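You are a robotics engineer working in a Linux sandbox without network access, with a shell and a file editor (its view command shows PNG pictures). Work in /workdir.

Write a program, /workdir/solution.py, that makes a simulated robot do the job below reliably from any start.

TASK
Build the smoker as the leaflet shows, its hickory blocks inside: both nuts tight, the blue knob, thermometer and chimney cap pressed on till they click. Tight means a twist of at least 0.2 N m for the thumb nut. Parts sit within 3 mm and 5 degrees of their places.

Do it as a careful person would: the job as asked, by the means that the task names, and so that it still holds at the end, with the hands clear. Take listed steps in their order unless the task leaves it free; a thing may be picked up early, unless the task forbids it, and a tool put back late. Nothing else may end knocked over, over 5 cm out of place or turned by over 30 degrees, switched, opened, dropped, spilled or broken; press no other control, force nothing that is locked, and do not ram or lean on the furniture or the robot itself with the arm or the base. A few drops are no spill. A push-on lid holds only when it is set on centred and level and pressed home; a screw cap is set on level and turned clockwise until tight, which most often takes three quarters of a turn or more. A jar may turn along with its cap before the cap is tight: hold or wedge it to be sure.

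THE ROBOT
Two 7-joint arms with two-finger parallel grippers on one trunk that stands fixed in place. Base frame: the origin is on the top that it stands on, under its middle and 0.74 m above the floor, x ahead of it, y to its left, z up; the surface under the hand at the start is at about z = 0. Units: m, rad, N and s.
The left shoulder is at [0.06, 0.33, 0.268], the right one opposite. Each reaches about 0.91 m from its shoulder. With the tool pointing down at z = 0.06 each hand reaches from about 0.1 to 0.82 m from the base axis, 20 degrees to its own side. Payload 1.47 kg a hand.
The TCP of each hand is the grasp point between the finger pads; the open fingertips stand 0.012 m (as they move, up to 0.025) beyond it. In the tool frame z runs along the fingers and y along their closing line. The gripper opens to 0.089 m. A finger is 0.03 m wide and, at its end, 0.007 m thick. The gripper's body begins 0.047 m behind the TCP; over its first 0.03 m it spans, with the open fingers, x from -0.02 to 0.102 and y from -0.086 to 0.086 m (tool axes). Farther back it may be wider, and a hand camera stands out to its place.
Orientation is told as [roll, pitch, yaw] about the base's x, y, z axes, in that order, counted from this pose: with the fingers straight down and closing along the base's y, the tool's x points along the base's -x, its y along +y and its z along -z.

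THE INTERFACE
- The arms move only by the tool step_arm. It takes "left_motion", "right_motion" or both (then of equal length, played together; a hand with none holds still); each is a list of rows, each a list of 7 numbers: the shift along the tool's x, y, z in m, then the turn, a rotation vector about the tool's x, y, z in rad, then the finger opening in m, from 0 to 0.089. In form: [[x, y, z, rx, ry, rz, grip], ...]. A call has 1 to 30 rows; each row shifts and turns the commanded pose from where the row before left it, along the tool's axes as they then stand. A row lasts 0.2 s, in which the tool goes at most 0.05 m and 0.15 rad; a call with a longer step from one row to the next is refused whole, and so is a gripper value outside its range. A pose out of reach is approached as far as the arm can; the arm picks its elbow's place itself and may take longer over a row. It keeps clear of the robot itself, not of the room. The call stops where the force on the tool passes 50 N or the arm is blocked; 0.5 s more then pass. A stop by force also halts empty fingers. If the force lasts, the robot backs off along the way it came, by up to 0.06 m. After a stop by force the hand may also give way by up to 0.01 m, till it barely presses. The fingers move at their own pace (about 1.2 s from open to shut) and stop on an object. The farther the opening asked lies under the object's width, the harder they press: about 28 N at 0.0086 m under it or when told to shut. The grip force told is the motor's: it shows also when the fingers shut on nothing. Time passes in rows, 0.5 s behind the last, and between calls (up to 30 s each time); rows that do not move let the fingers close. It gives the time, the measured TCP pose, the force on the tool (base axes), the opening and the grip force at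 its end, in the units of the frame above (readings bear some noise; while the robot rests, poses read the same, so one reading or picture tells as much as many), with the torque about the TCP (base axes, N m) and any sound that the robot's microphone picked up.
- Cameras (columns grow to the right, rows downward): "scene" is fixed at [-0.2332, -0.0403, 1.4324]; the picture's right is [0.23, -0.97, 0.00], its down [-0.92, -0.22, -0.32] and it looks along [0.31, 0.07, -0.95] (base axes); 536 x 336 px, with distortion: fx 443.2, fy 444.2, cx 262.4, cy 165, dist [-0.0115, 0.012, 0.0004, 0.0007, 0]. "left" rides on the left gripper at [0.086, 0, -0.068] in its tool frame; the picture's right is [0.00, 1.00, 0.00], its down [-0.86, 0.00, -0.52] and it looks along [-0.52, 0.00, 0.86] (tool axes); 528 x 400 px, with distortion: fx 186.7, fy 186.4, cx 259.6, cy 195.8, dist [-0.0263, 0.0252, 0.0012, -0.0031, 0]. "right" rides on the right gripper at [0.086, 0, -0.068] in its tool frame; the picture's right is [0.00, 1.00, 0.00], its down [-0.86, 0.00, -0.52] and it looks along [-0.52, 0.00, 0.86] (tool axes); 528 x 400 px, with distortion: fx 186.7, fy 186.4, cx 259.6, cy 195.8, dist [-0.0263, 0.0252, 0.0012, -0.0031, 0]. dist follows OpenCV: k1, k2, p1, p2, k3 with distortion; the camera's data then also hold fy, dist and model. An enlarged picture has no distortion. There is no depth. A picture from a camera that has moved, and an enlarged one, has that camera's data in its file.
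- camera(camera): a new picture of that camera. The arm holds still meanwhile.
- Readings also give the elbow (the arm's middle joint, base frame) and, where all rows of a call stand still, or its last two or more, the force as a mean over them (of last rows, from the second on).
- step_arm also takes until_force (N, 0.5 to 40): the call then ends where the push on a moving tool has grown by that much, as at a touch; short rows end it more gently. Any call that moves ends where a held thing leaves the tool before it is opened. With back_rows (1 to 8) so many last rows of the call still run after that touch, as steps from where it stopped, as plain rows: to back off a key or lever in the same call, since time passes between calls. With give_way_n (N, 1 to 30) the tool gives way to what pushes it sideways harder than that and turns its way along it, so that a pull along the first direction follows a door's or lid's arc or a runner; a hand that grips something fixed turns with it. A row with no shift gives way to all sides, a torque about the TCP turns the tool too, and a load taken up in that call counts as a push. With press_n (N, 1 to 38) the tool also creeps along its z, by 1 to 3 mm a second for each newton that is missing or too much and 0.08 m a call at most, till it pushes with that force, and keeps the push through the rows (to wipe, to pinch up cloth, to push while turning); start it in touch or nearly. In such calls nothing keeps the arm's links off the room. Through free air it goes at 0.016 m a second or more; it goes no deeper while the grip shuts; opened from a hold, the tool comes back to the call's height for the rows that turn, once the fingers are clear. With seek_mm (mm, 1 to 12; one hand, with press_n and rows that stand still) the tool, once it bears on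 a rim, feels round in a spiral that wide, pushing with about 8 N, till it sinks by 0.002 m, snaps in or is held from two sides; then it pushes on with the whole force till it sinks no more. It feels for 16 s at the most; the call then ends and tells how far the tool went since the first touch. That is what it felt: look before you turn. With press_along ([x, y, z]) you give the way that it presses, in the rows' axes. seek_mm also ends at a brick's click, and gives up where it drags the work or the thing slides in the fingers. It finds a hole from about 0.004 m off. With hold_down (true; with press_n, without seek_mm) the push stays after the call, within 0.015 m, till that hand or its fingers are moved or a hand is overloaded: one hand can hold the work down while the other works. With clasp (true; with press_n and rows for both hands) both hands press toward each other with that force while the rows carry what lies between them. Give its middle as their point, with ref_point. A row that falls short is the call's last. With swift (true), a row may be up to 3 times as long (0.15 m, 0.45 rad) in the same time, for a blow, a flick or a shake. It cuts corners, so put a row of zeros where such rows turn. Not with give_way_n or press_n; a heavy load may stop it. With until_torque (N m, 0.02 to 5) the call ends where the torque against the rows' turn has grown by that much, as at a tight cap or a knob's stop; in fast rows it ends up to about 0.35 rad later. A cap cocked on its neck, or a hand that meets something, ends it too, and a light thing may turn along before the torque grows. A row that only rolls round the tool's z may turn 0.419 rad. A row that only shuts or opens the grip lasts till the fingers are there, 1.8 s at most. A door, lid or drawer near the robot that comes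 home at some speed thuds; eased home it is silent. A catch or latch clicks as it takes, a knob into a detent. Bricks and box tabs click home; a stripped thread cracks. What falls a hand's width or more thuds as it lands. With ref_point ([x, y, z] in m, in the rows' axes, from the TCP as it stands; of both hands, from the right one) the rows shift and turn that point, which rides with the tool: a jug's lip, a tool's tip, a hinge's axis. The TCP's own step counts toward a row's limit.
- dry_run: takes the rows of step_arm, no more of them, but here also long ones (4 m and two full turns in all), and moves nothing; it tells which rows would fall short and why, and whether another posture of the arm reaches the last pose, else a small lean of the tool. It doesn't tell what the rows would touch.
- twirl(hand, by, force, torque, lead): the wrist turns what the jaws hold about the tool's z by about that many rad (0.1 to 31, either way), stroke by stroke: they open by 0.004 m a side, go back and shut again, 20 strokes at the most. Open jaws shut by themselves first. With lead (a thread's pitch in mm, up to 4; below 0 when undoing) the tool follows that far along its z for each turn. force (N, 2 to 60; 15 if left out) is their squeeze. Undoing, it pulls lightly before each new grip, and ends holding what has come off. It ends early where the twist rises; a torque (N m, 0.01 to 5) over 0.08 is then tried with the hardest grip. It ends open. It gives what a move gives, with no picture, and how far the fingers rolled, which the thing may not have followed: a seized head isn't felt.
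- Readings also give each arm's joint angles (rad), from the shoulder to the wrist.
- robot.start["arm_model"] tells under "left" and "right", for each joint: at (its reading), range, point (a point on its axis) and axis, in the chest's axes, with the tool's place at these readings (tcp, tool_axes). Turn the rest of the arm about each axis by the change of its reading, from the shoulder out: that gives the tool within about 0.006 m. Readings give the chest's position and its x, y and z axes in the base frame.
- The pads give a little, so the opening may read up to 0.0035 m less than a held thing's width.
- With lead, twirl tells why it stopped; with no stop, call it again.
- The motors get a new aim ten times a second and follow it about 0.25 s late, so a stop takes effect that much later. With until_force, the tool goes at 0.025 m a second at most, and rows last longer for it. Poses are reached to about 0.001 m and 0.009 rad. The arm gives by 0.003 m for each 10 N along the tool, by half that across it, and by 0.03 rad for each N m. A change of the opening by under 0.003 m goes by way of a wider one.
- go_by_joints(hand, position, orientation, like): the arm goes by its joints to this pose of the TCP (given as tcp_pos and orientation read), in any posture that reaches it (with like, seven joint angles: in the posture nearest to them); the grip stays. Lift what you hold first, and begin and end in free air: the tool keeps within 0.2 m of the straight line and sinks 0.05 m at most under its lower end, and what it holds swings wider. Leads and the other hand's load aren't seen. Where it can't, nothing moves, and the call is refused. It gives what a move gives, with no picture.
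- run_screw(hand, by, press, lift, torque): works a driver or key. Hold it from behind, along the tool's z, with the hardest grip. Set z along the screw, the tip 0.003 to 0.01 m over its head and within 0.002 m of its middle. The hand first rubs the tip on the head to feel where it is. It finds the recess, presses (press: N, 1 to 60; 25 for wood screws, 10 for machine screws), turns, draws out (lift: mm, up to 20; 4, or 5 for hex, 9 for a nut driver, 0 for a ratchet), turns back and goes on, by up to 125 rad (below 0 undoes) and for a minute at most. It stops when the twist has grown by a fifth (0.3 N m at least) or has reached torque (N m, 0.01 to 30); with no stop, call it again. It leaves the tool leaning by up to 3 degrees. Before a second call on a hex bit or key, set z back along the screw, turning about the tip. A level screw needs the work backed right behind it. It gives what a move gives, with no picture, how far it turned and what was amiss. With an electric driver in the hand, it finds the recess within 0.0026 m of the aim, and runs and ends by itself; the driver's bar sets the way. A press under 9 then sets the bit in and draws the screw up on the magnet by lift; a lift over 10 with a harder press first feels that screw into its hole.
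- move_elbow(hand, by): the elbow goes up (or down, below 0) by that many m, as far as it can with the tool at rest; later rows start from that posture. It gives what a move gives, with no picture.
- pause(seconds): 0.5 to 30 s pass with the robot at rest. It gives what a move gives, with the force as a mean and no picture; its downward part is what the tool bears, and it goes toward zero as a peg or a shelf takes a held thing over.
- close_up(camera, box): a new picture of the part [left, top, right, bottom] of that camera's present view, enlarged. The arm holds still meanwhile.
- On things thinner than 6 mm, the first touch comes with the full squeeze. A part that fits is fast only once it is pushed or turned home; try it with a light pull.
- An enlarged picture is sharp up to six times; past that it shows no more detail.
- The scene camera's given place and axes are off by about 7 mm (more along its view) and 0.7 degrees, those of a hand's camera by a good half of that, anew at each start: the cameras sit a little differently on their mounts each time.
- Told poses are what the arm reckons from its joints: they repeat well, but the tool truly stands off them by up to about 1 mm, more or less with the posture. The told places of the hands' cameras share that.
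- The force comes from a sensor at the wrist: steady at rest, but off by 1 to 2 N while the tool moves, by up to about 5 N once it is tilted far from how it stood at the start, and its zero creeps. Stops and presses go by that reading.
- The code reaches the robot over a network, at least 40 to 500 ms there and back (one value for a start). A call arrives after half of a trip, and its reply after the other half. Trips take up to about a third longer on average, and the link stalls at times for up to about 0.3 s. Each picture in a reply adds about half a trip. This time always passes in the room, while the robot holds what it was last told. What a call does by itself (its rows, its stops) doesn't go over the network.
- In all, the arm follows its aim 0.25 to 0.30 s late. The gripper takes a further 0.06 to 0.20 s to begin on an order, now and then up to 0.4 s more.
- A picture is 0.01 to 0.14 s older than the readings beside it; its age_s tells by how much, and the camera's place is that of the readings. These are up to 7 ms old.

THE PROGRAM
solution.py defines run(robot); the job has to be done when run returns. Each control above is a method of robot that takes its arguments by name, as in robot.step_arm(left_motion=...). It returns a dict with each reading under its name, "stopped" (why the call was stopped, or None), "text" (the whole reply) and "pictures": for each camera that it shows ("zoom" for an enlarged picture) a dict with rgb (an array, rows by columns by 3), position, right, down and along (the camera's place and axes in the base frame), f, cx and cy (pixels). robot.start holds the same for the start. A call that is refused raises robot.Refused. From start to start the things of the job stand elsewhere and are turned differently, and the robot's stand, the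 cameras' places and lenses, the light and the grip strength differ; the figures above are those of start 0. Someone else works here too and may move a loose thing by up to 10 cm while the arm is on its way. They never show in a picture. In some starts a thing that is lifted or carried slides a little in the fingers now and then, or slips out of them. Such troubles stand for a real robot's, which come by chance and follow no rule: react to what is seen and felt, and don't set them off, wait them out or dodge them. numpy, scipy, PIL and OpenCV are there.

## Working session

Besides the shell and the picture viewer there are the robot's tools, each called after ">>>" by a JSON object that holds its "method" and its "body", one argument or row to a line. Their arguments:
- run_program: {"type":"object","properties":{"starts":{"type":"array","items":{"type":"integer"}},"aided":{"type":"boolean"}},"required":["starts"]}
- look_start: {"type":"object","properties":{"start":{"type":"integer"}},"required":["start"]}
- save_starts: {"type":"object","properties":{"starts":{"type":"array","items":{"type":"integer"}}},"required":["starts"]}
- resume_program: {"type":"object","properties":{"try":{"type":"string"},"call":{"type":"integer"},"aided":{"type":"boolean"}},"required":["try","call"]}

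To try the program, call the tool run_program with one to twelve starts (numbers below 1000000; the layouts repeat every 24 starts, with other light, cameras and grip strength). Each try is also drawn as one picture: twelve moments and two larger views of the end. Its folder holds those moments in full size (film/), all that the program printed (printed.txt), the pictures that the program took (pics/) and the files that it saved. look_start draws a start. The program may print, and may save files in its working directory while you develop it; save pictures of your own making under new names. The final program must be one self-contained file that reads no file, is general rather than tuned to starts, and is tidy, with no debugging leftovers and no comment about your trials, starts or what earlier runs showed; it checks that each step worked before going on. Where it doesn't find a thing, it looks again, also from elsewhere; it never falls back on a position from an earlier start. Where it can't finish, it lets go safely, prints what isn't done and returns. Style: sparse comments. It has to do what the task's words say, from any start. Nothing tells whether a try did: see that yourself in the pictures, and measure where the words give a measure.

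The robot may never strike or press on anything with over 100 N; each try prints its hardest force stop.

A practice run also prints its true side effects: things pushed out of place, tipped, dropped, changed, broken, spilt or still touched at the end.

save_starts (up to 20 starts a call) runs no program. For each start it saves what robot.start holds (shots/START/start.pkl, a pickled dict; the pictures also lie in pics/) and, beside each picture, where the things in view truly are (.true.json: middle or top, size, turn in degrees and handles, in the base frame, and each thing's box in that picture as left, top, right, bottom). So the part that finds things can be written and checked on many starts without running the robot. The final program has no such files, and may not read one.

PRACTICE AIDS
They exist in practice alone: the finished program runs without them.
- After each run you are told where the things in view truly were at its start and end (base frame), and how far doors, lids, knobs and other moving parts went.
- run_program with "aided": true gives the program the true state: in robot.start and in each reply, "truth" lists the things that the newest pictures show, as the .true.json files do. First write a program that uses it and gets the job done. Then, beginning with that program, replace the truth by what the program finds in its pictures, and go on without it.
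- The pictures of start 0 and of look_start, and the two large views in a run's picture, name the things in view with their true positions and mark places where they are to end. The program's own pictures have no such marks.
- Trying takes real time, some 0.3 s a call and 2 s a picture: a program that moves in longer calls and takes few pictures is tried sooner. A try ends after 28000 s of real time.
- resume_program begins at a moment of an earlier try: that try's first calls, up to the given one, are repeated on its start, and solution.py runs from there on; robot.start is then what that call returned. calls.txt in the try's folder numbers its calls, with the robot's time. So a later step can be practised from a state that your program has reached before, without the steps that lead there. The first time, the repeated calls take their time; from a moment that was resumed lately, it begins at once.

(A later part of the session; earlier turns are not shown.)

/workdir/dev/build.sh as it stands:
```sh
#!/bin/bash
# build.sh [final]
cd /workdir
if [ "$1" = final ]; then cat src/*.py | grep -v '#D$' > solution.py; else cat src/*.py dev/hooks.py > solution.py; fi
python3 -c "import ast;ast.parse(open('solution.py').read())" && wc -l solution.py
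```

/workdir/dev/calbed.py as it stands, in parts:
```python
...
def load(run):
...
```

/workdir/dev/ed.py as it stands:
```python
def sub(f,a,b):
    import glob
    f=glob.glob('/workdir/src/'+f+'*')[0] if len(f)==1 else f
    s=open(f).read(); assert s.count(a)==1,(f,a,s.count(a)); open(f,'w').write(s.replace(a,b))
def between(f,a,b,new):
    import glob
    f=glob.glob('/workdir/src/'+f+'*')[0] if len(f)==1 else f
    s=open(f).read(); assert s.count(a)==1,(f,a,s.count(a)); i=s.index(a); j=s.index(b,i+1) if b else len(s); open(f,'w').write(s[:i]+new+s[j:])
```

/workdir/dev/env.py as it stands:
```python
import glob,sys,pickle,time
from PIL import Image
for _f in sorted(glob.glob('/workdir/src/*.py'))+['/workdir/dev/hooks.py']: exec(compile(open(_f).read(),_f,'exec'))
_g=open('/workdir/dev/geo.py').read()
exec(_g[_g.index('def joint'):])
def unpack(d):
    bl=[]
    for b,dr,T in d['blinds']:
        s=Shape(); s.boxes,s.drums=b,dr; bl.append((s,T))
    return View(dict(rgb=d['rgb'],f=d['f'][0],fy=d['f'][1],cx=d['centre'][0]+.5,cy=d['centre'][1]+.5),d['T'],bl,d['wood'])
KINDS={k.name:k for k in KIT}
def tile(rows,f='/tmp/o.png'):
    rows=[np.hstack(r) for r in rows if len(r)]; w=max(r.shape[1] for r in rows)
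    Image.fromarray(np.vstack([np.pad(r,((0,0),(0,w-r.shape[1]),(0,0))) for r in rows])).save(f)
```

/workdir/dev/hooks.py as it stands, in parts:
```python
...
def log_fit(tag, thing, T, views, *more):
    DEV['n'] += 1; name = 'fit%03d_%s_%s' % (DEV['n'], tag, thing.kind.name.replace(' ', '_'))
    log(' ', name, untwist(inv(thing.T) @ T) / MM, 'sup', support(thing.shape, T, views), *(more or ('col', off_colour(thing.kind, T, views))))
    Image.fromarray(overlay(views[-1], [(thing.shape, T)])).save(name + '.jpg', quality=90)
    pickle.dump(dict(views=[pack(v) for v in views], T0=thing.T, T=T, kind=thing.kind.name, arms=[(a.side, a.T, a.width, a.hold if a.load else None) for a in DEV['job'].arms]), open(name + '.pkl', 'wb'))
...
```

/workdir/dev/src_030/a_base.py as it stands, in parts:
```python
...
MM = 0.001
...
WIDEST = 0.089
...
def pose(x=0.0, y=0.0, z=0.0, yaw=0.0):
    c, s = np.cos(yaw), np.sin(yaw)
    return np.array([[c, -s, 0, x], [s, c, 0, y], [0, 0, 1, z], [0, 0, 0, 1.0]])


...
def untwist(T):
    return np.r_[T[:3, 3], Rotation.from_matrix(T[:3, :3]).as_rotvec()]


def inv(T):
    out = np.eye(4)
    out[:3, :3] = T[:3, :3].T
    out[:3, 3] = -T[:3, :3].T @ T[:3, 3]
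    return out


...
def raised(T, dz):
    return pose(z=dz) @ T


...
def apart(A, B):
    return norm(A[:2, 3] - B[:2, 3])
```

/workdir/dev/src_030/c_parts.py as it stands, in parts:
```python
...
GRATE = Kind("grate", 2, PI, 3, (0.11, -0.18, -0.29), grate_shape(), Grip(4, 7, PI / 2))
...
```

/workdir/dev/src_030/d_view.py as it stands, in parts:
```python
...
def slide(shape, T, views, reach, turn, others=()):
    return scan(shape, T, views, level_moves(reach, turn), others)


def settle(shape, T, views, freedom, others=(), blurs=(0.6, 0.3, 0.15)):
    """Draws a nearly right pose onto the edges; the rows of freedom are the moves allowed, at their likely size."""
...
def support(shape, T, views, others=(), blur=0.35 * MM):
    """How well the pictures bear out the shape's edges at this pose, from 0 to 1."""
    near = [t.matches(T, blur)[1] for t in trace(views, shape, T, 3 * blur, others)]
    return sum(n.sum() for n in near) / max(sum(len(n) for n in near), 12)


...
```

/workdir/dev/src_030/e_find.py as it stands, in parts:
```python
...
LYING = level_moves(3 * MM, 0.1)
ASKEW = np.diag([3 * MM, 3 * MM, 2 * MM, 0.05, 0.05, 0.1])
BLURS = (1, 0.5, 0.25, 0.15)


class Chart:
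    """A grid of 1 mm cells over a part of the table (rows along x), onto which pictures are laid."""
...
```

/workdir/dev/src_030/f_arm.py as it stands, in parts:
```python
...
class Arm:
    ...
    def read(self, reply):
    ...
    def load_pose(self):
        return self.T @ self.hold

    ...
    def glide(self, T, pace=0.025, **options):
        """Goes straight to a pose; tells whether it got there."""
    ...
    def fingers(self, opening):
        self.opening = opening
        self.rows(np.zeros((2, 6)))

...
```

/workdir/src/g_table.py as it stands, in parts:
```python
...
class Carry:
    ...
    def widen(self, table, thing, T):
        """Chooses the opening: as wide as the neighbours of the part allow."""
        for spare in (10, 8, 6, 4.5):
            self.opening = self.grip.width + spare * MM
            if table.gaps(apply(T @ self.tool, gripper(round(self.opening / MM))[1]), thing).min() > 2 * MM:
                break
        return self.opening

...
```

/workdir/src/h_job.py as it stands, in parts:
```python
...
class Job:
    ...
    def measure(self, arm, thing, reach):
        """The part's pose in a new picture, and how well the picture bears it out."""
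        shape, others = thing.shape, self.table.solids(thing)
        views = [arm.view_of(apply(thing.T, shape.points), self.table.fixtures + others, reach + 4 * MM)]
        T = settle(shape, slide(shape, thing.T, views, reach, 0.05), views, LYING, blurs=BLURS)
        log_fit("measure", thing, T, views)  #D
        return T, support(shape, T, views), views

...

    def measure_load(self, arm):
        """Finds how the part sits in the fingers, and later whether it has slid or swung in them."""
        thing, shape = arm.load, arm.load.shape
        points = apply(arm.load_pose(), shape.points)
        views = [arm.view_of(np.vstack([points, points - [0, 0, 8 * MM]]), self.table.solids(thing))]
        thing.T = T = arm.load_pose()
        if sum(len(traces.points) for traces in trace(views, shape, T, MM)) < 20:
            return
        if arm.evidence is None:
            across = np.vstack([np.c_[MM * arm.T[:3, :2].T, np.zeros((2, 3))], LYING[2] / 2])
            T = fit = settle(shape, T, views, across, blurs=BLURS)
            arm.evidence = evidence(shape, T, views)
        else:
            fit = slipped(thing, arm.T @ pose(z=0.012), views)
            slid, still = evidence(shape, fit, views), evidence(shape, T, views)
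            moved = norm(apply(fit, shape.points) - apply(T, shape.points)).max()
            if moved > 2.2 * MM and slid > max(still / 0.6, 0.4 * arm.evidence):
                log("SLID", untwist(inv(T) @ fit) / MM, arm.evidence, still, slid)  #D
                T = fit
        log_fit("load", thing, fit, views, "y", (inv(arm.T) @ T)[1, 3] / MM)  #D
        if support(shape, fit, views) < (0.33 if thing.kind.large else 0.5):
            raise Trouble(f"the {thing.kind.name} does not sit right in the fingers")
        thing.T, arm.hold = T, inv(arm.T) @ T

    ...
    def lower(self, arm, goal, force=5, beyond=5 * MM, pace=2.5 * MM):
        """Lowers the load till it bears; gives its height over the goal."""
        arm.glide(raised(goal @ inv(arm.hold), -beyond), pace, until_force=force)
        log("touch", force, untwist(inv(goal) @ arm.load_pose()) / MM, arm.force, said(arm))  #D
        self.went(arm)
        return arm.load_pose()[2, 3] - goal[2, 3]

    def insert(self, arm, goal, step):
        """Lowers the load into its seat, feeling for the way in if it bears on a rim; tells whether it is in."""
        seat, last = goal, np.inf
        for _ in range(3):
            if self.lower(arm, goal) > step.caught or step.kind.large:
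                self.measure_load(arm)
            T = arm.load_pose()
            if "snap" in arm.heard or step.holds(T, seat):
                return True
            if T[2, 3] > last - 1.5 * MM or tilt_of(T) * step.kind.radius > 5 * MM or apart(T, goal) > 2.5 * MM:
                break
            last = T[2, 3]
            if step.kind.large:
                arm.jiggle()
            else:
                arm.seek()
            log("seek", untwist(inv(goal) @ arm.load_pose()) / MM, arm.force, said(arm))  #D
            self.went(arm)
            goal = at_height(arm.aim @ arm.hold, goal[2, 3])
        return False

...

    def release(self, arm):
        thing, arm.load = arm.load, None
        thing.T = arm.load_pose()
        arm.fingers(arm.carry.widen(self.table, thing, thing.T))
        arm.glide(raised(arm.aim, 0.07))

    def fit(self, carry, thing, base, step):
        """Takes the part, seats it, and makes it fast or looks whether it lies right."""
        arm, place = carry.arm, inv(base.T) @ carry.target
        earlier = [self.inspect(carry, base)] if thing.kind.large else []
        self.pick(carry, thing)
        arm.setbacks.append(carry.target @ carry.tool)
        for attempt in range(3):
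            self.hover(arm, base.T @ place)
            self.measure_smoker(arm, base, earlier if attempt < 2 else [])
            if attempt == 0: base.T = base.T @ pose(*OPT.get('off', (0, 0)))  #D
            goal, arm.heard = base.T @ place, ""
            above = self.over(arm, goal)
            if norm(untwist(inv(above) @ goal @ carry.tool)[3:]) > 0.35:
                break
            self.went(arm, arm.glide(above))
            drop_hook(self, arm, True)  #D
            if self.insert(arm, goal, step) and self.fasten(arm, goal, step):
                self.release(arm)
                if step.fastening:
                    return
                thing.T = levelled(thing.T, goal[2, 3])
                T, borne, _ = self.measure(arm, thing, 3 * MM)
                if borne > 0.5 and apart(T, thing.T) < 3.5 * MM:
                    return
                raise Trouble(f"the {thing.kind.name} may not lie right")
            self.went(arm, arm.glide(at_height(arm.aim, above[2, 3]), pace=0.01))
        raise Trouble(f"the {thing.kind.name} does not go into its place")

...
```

```bash
cd /workdir && python3 - <<'E'
exec(open('dev/ed.py').read())
sub('h','''        T = settle(shape, slide(shape, thing.T, views, reach, 0.05), views, LYING, blurs=BLURS)
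        log_fit("measure"''','''        T = slide(shape, thing.T, views, reach, 0.05)
        starts = [thing.T, T] + [T @ aside for aside in WALL_ASIDE if thing.kind.large]
        T = max((settle(shape, start, views, LYING, blurs=BLURS) for start in starts),
                key=lambda fit: support(shape, fit, views) - 8 * apart(fit, thing.T))
        log_fit("measure"''')
sub('e','''BLURS = (1, 0.5, 0.25, 0.15)
''','''BLURS = (1, 0.5, 0.25, 0.15)
# A thin-walled shape fits nearly as well a wall's thickness aside.
WALL_ASIDE = [pose(*step) for step in 3.5 * MM * np.r_[np.eye(2), -np.eye(2)]]
''')
sub('h','''    def measure_load(self, arm):
        """Finds how the part sits in the fingers, and later whether it has slid or swung in them."""''','''    def measure_load(self, arm, blocked=False):
        """Finds how the part sits in the fingers, and later whether it has slid or swung in them."""''')
sub('h','''            if moved > 2.2 * MM and slid > max(still / 0.6, 0.4 * arm.evidence):''','''            margin = 1.2 if blocked and thing.kind.large else 1.65
            if moved > 2.2 * MM and slid > max(margin * still, 0.4 * arm.evidence):''')
sub('h','''            if self.lower(arm, goal) > step.caught or step.kind.large:
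                self.measure_load(arm)
''','''            blocked = self.lower(arm, goal) > step.caught
            if blocked or step.kind.large:
                self.measure_load(arm, blocked)
''')
sub('h','''        arm.fingers(arm.carry.widen(self.table, thing, thing.T))
        arm.glide(raised(arm.aim, 0.07))''','''        arm.fingers(arm.carry.loosen(self.table, thing, arm.width))
        arm.glide(raised(arm.aim, 0.07))''')
E
grep -n "def unload" -A16 src/h_job.py
```

```text
482:    def unload(self, arm):
483-        """Frees the hand; what it still holds goes back to where it was taken."""
484-        if arm.load and arm.holds():
485-            tool = arm.carry.source @ arm.carry.tool
486-            if apart(tool, arm.aim) > 3 * MM and not self.reaches(arm, raised(tool, 0.06)):
487-                tool = at_height(arm.aim, tool[2, 3])
488-            if arm.holds():
489-                arm.glide(tool, until_force=5)
490-        if arm.load:
491-            arm.load.T, arm.load = arm.load_pose(), None
492-        arm.fingers(max(arm.carry.opening, min(arm.width + 5 * MM, WIDEST)))
493-        if self.table.gaps(apply(arm.T, arm.bulk())).min() < 0.02:
494-            arm.glide(backed(arm.aim, 0.05))
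495-
496-    def recover(self, thing, seat, step, fell):
497-        """Finds a part again; tells whether it lies in its seat and needs no more."""
498-        self.table.loose.remove(thing)
```

```bash
cd /workdir && python3 - <<'E'
exec(open('dev/ed.py').read())
between('h','    def release(self, arm):','    def fit(self','''    def let_go(self, arm):
        thing, arm.load = arm.load, None
        thing.T = arm.load_pose()
        # Opened wide, the fingers can wedge between the bars of a grate.
        wide = 0 if thing.kind is GRATE else arm.carry.widen(self.table, thing, thing.T)
        arm.fingers(max(wide, arm.width + 3.3 * MM))

    def release(self, arm):
        self.let_go(arm)
        arm.glide(raised(arm.aim, 0.07))

''')
sub('h','''            arm.load.T, arm.load = arm.load_pose(), None
        arm.fingers(max(arm.carry.opening, min(arm.width + 5 * MM, WIDEST)))
''','''            self.let_go(arm)
        else:
            arm.fingers(max(arm.carry.opening, arm.width + 5 * MM))
''')
sub('f','''        self.opening = opening
        self.rows''','''        self.opening = min(opening, WIDEST)
        self.rows''')
E
dev/build.sh; python3 dev/undef.py; cat > /tmp/t3.py <<'E'
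exec(open('/workdir/dev/env.py').read())
n=0
for f in sorted(glob.glob('/workdir/runs/0[23][0-9]*/fit*_measure_*.pkl')):
    if int(f.split('/')[3][:3]) not in (23,26,30): continue
    d=pickle.load(open(f,'rb')); k=KINDS[d['kind']]; T0,T=d['T0'],d['T']; shape=k.shape
    if not k.large: continue
    views=[unpack(v) for v in d['views']]; n+=1
    S = slide(shape, T0, views, 0.008 if T0[2,3]<0.005 else 0.003, 0.05)
    starts = [T0, S] + [S @ aside for aside in WALL_ASIDE]
    L = max((settle(shape, start, views, LYING, blurs=BLURS) for start in starts), key=lambda fit: support(shape, fit, views) - 8 * apart(fit, T0))
    if apart(L,T)>0.001 or apart(L,T0)>0.0018: print(f[14:-4],(untwist(inv(T0)@T)/MM).round(1)[[0,1,5]],'%.2f'%(support(k.shape,T,views)),'new',(untwist(inv(T0)@L)/MM).round(1)[[0,1,5]],'%.2f'%(support(k.shape,L,views)),'z %.0f'%(T0[2,3]/MM),'<<<' if apart(L,T0)>0.0018 else '')
print(n)
E
time python3 /tmp/t3.py
```

```text
1931 solution.py
unused set()
attrs never read {'__getattr__'}
attrs never set {'CELL', 'LOW', 'HIGH'}
long lines []
023_start100/fit050_measure_grate [-0.7  1.7 -0.7] 0.59 new [-0.7  1.7 -0.7] 0.59 z 0 <<<
023_start89/fit068_measure_grate [-0.1 -0.4  4.1] 0.76 new [-0.2  0.9  4.2] 0.77 z 90 
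023_start90/fit016_measure_wood_pan [ 0.1 -1.8  1.4] 0.83 new [ 0.1 -1.8  1.4] 0.83 z 14 <<<
023_start90/fit070_measure_grate [-0.2 -1.6  0.6] 0.75 new [-0.2  0.9  0.3] 0.76 z 90 
023_start93/fit055_measure_grate [-0.9  2.1 -2.4] 0.70 new [-0.9  0.7 -3.1] 0.72 z 90 
023_start95/fit011_measure_wood_pan [ 1.6 -1.1 -1.6] 0.79 new [ 1.6 -1.1 -1.6] 0.79 z 14 <<<
023_start95/fit047_measure_drip_pan [-2.6 -0.7 -1.8] 0.63 new [-0.1 -0.7 -2.2] 0.64 z 58 
023_start97/fit040_measure_body [0.5 3.1 2.3] 0.72 new [0.5 3.1 2.3] 0.72 z 40 <<<
023_start97/fit047_measure_drip_pan [-1.5 -0.5  0.5] 0.73 new [ 0.5 -0.6  0.3] 0.76 z 58 
023_start97/fit055_measure_grate [-0.3 -2.6  4.1] 0.71 new [-0.3  1.   4.2] 0.74 z 90 
023_start99/fit052_measure_grate [-0.6 -2.3  3. ] 0.74 new [-0.6 -2.3  3. ] 0.74 z 90 <<<
023_start99/fit060_measure_grate [ 0.1 -2.   4.4] 0.76 new [0.1 1.1 4.4] 0.78 z 90 
026_start102/fit008_measure_wood_pan [-1.8 -0.8  6.2] 0.82 new [-1.8 -0.8  6.2] 0.82 z 0 <<<
026_start102/fit057_measure_grate [-0.2  1.1 -1.2] 0.78 new [-0.2 -0.1 -1.3] 0.78 z 90 
026_start102/fit059_measure_grate [ 0.3 -2.8 -0.1] 0.55 new [ 0.3 -0.7 -1.7] 0.61 z 0 
026_start102/fit064_measure_grate [ 0.  -1.4 -0.5] 0.76 new [ 0.   2.1 -0.2] 0.78 z 90 <<<
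026_start79/fit007_measure_wood_pan [-2.9  0.5  0.8] 0.74 new [-0.4  0.5  0.9] 0.84 z 0 
026_start85/fit039_measure_body [-0.8  2.5 -0.4] 0.58 new [-0.7  0.1  1.4] 0.60 z 40 
026_start85/fit048_measure_grate [ -0.4  -1.5 -12.6] 0.63 new [ -0.3   0.7 -12.8] 0.65 z 0 
026_start85/fit053_measure_grate [ 0.1 -2.  -0.5] 0.74 new [ 0.1  1.7 -1. ] 0.76 z 90 
026_start85/fit055_measure_grate [ 2.  -0.4 -2.5] 0.62 new [ 2.  -0.4 -2.5] 0.62 z 0 <<<
026_start85/fit062_measure_lid [ 2.2 -0.6 -7.4] 0.75 new [ 2.2 -0.6 -7.4] 0.75 z 0 <<<
026_start87/fit053_measure_grate [0.3 4.6 4.2] 0.74 new [0.3 0.7 4.2] 0.78 z 0 
026_start87/fit069_measure_grate [1.3 1.8 7.8] 0.78 new [1.3 1.8 7.8] 0.78 z 90 <<<
026_start88/fit040_measure_drip_pan [-2.7 -0.4 -5.3] 0.70 new [ 0.2 -0.4 -5.5] 0.75 z 0 
026_start98/fit056_measure_grate [-0.2 -1.8 -6.8] 0.75 new [-0.2  1.  -6.8] 0.75 z 90 
026_start98/fit066_measure_grate [ 0.8 -1.9 -0.4] 0.80 new [ 0.8  0.4 -0.1] 0.80 z 90 
030_start123/fit058_measure_grate [-0.3 -2.8 -0. ] 0.74 new [-0.3  0.2  0. ] 0.74 z 90 
030_start123/fit065_measure_grate [-0.  -2.7  0.8] 0.75 new [-0.   0.6  1. ] 0.76 z 90 
030_start124/fit036_measure_body [-10.7  -7.4 -38.9] 0.11 new [0.4 0.3 9.7] 0.10 z 0 
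030_start124/fit058_measure_grate [ 0.1 -2.7  0.3] 0.76 new [0.1 0.7 0.4] 0.77 z 90 
030_start126/fit051_measure_drip_pan [ 2.9 -0.  -0.9] 0.70 new [-0.2 -0.  -0.9] 0.74 z 58 
030_start126/fit058_measure_grate [ 0.3 -1.4 -6. ] 0.72 new [ 0.3  1.  -6.1] 0.72 z 90 
030_start126/fit060_measure_grate [ 0.5 -3.4  5.3] 0.68 new [0.5 0.3 4.8] 0.74 z 0 
030_start126/fit069_measure_grate [-0.3 -2.9 -2. ] 0.34 new [-0.2  1.4 -2.4] 0.35 z 90 
030_start133/fit053_measure_grate [ 0.2 -2.6 -1.6] 0.75 new [ 0.2  1.5 -1.4] 0.79 z 90 
030_start133/fit061_measure_grate [ 0.3  1.5 -5.6] 0.75 new [ 0.3 -0.8 -5.9] 0.77 z 90 
030_start135/fit048_measure_grate [-1.7  5.  -7.5] 0.70 new [-1.8  0.4 -7.2] 0.76 z 0 <<<
030_start137/fit055_measure_grate [0.1 1.4 1.3] 0.76 new [ 0.1 -0.   1.6] 0.77 z 90 
030_start138/fit056_measure_grate [-0.4 -2.6  1.1] 0.76 new [-0.4  0.7  1.2] 0.76 z 90 
030_start138/fit063_measure_grate [-0.5  0.8  3.1] 0.80 new [-0.5 -0.3  3.4] 0.80 z 90 
030_start141/fit054_measure_grate [-0.6 -1.5  1.5] 0.72 new [-0.6  2.6  1.6] 0.75 z 90 <<<
030_start141/fit061_measure_grate [-0.4  0.2  0.5] 0.73 new [-0.3  1.9  0.6] 0.76 z 90 <<<
030_start143/fit045_measure_drip_pan [ 2.2 -0.2  2.2] 0.61 new [ 2.2 -0.2  2.2] 0.61 z 58 <<<
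296
real	1m51.619s
user	2m19.758s
sys	0m2.356s
```

```bash
cd /workdir && for r in 019 021 023 026 030; do for f in runs/${r}_*/log.txt; do if grep -q 'slipped out\|left the' $f; then echo "== $f $(tail -1 $f | cut -c1-60)"; grep -B3 -A3 -m1 'slipped out' $f | cut -c1-200; fi; done; done
```

```text
== runs/019_start59/log.txt [526 1087 1743] BUILT
[227 353 548]   fit039_measure_body [-1.16 -0.43  0.   -0.   -0.    0.01] sup 0.737 col 0.27
[230 358 552] gripped 2.7 [-0.4 -0.2  0.7]
[231 358 553]   fit040_load_body [-0.08  0.05  0.   -0.   -0.    0.49] sup 0.779 0.827 [ 0.3 -0.   0.3 -4.2 -7.1  1.4] y -85.041
[233 361 557] TROUBLE the body slipped out of the fingers [] [ 478.1 -208.5  143.1]
[235 364 560] make way left 0.038 0.27 [0.46 0.33 0.32]
[242 372 571] search body 1.48 | rest  | missing []
[242 372 571] PLAN body [0.545, -0.2] right lean 0 w 0.003 direct 0.146 0.101
== runs/019_start61/log.txt [338 505 772] GAVE UP no spacer was found
[290 453 690] gripped 17.6 [0.4 0.1 0.7]
[291 453 691]   fit066_load_spacer [ 2.  -0.4  0.   0.  -0.  -0. ] sup 0.785 0.875 [-0.9 -0.4  1.2 -0.  -3.7  0. ] y -0.582
[293 455 694] NOTE ['stopped in row 3 (left hand): the held thing left the tool; the commanded pose is now the measured one']
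[293 455 694] TROUBLE the spacer slipped out of the fingers ['stopped in row 3 (left hand): the held thing left the tool; the commanded pose is now the measured one'] [114.3 157.9  77.9]
[303 466 707] search nut 1.71 nut 1.66 | rest  | missing ['spacer']
[303 466 707] make way left 0.139 0.267 [0.35 0.42 0.32]
[306 472 714] make way left 0.158 0.177 [0.36 0.33 0.32]
== runs/021_start66/log.txt [290 449 926] GAVE UP no body was found
[246 396 823]   fit052_load_body [ 0.6 -0.5 -0.2 -2.2 -4.  10.4] sup 0.783 [0.01 0.  ] y -85.791
[246 396 823]   height 12.965 0.57
[249 402 834] NOTE ['the left upper arm leant on something, up to 43 N', 'hardest press of base, trunk or arm so far: 51 N', 'stops so far: 1, the hardest at 55 N', 'stopped (left hand): the force on 
[249 402 834] TROUBLE the body slipped out of the fingers ['the left upper arm leant on something, up to 43 N', 'hardest press of base, trunk or arm so far: 51 N', 'stops so far: 1, the hardest at 55 
[261 415 856] search thermometer 1.44 spacer 1.30 | rest  | missing ['body']
[261 415 856] no station right 0.305 -0.387
[261 415 856] no station right 0.205 -0.457
== runs/021_start72/log.txt [523 1338 2243] BUILT
[469 1241 2086]   fit101_measure_pipe [-0.29 -0.29  0.    0.    0.   -0.  ] sup 0.843 col 0.009
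[472 1247 2095] gripped 28.0 [-0.3 -0.2  0.2]
[473 1247 2096]   fit102_load_pipe [ 0.19  0.12  0.   -0.    0.    0.  ] sup 0.805 [-0.26  0.32] y -0.19
[475 1252 2104] TROUBLE the pipe slipped out of the fingers [] [419.9  13.2 184. ]
[483 1261 2118] search pipe 1.67 | rest  | missing []
[483 1261 2120] PLAN pipe [0.411, -0.041] right lean -10 w 0.029 direct 0.038 0.209
[483 1261 2120] make way left 0.118 0.27 [0.46 0.33 0.32]
== runs/030_start141/log.txt [656 1276 2200] BUILT
[325 505 860]   fit075_measure_spacer [-0.02  0.26  0.    0.    0.    0.  ] sup 0.85 col 0.846
[329 510 866] gripped 18.0 [0.  0.  0.6]
[330 510 867]   fit076_load_spacer [ 0.71 -0.49 -0.    0.   -0.   -0.  ] sup 0.822 y -0.341
[332 513 870] TROUBLE the spacer slipped out of the fingers [] [536.7 428.7 109. ]
[340 522 885] search cap 1.66 | rest  | missing ['spacer']
[340 522 890] fallen 0.77 (538 385 9) 90 | 0.64 (651 606 9) 90 | 0.64 (587 581 9) 90 | 0.57 (647 605 9) 90 | 0.56 (651 596 9) 90 | 0.48 (679 605 9) 90
[351 543 914] CLOSE close078_spacer [534.1 382.5   8.1] tilt 89.636 sup 0.749 hue 0.003 3 [(90, 66), (90, 66), (90, 66), (90, 66)]
```

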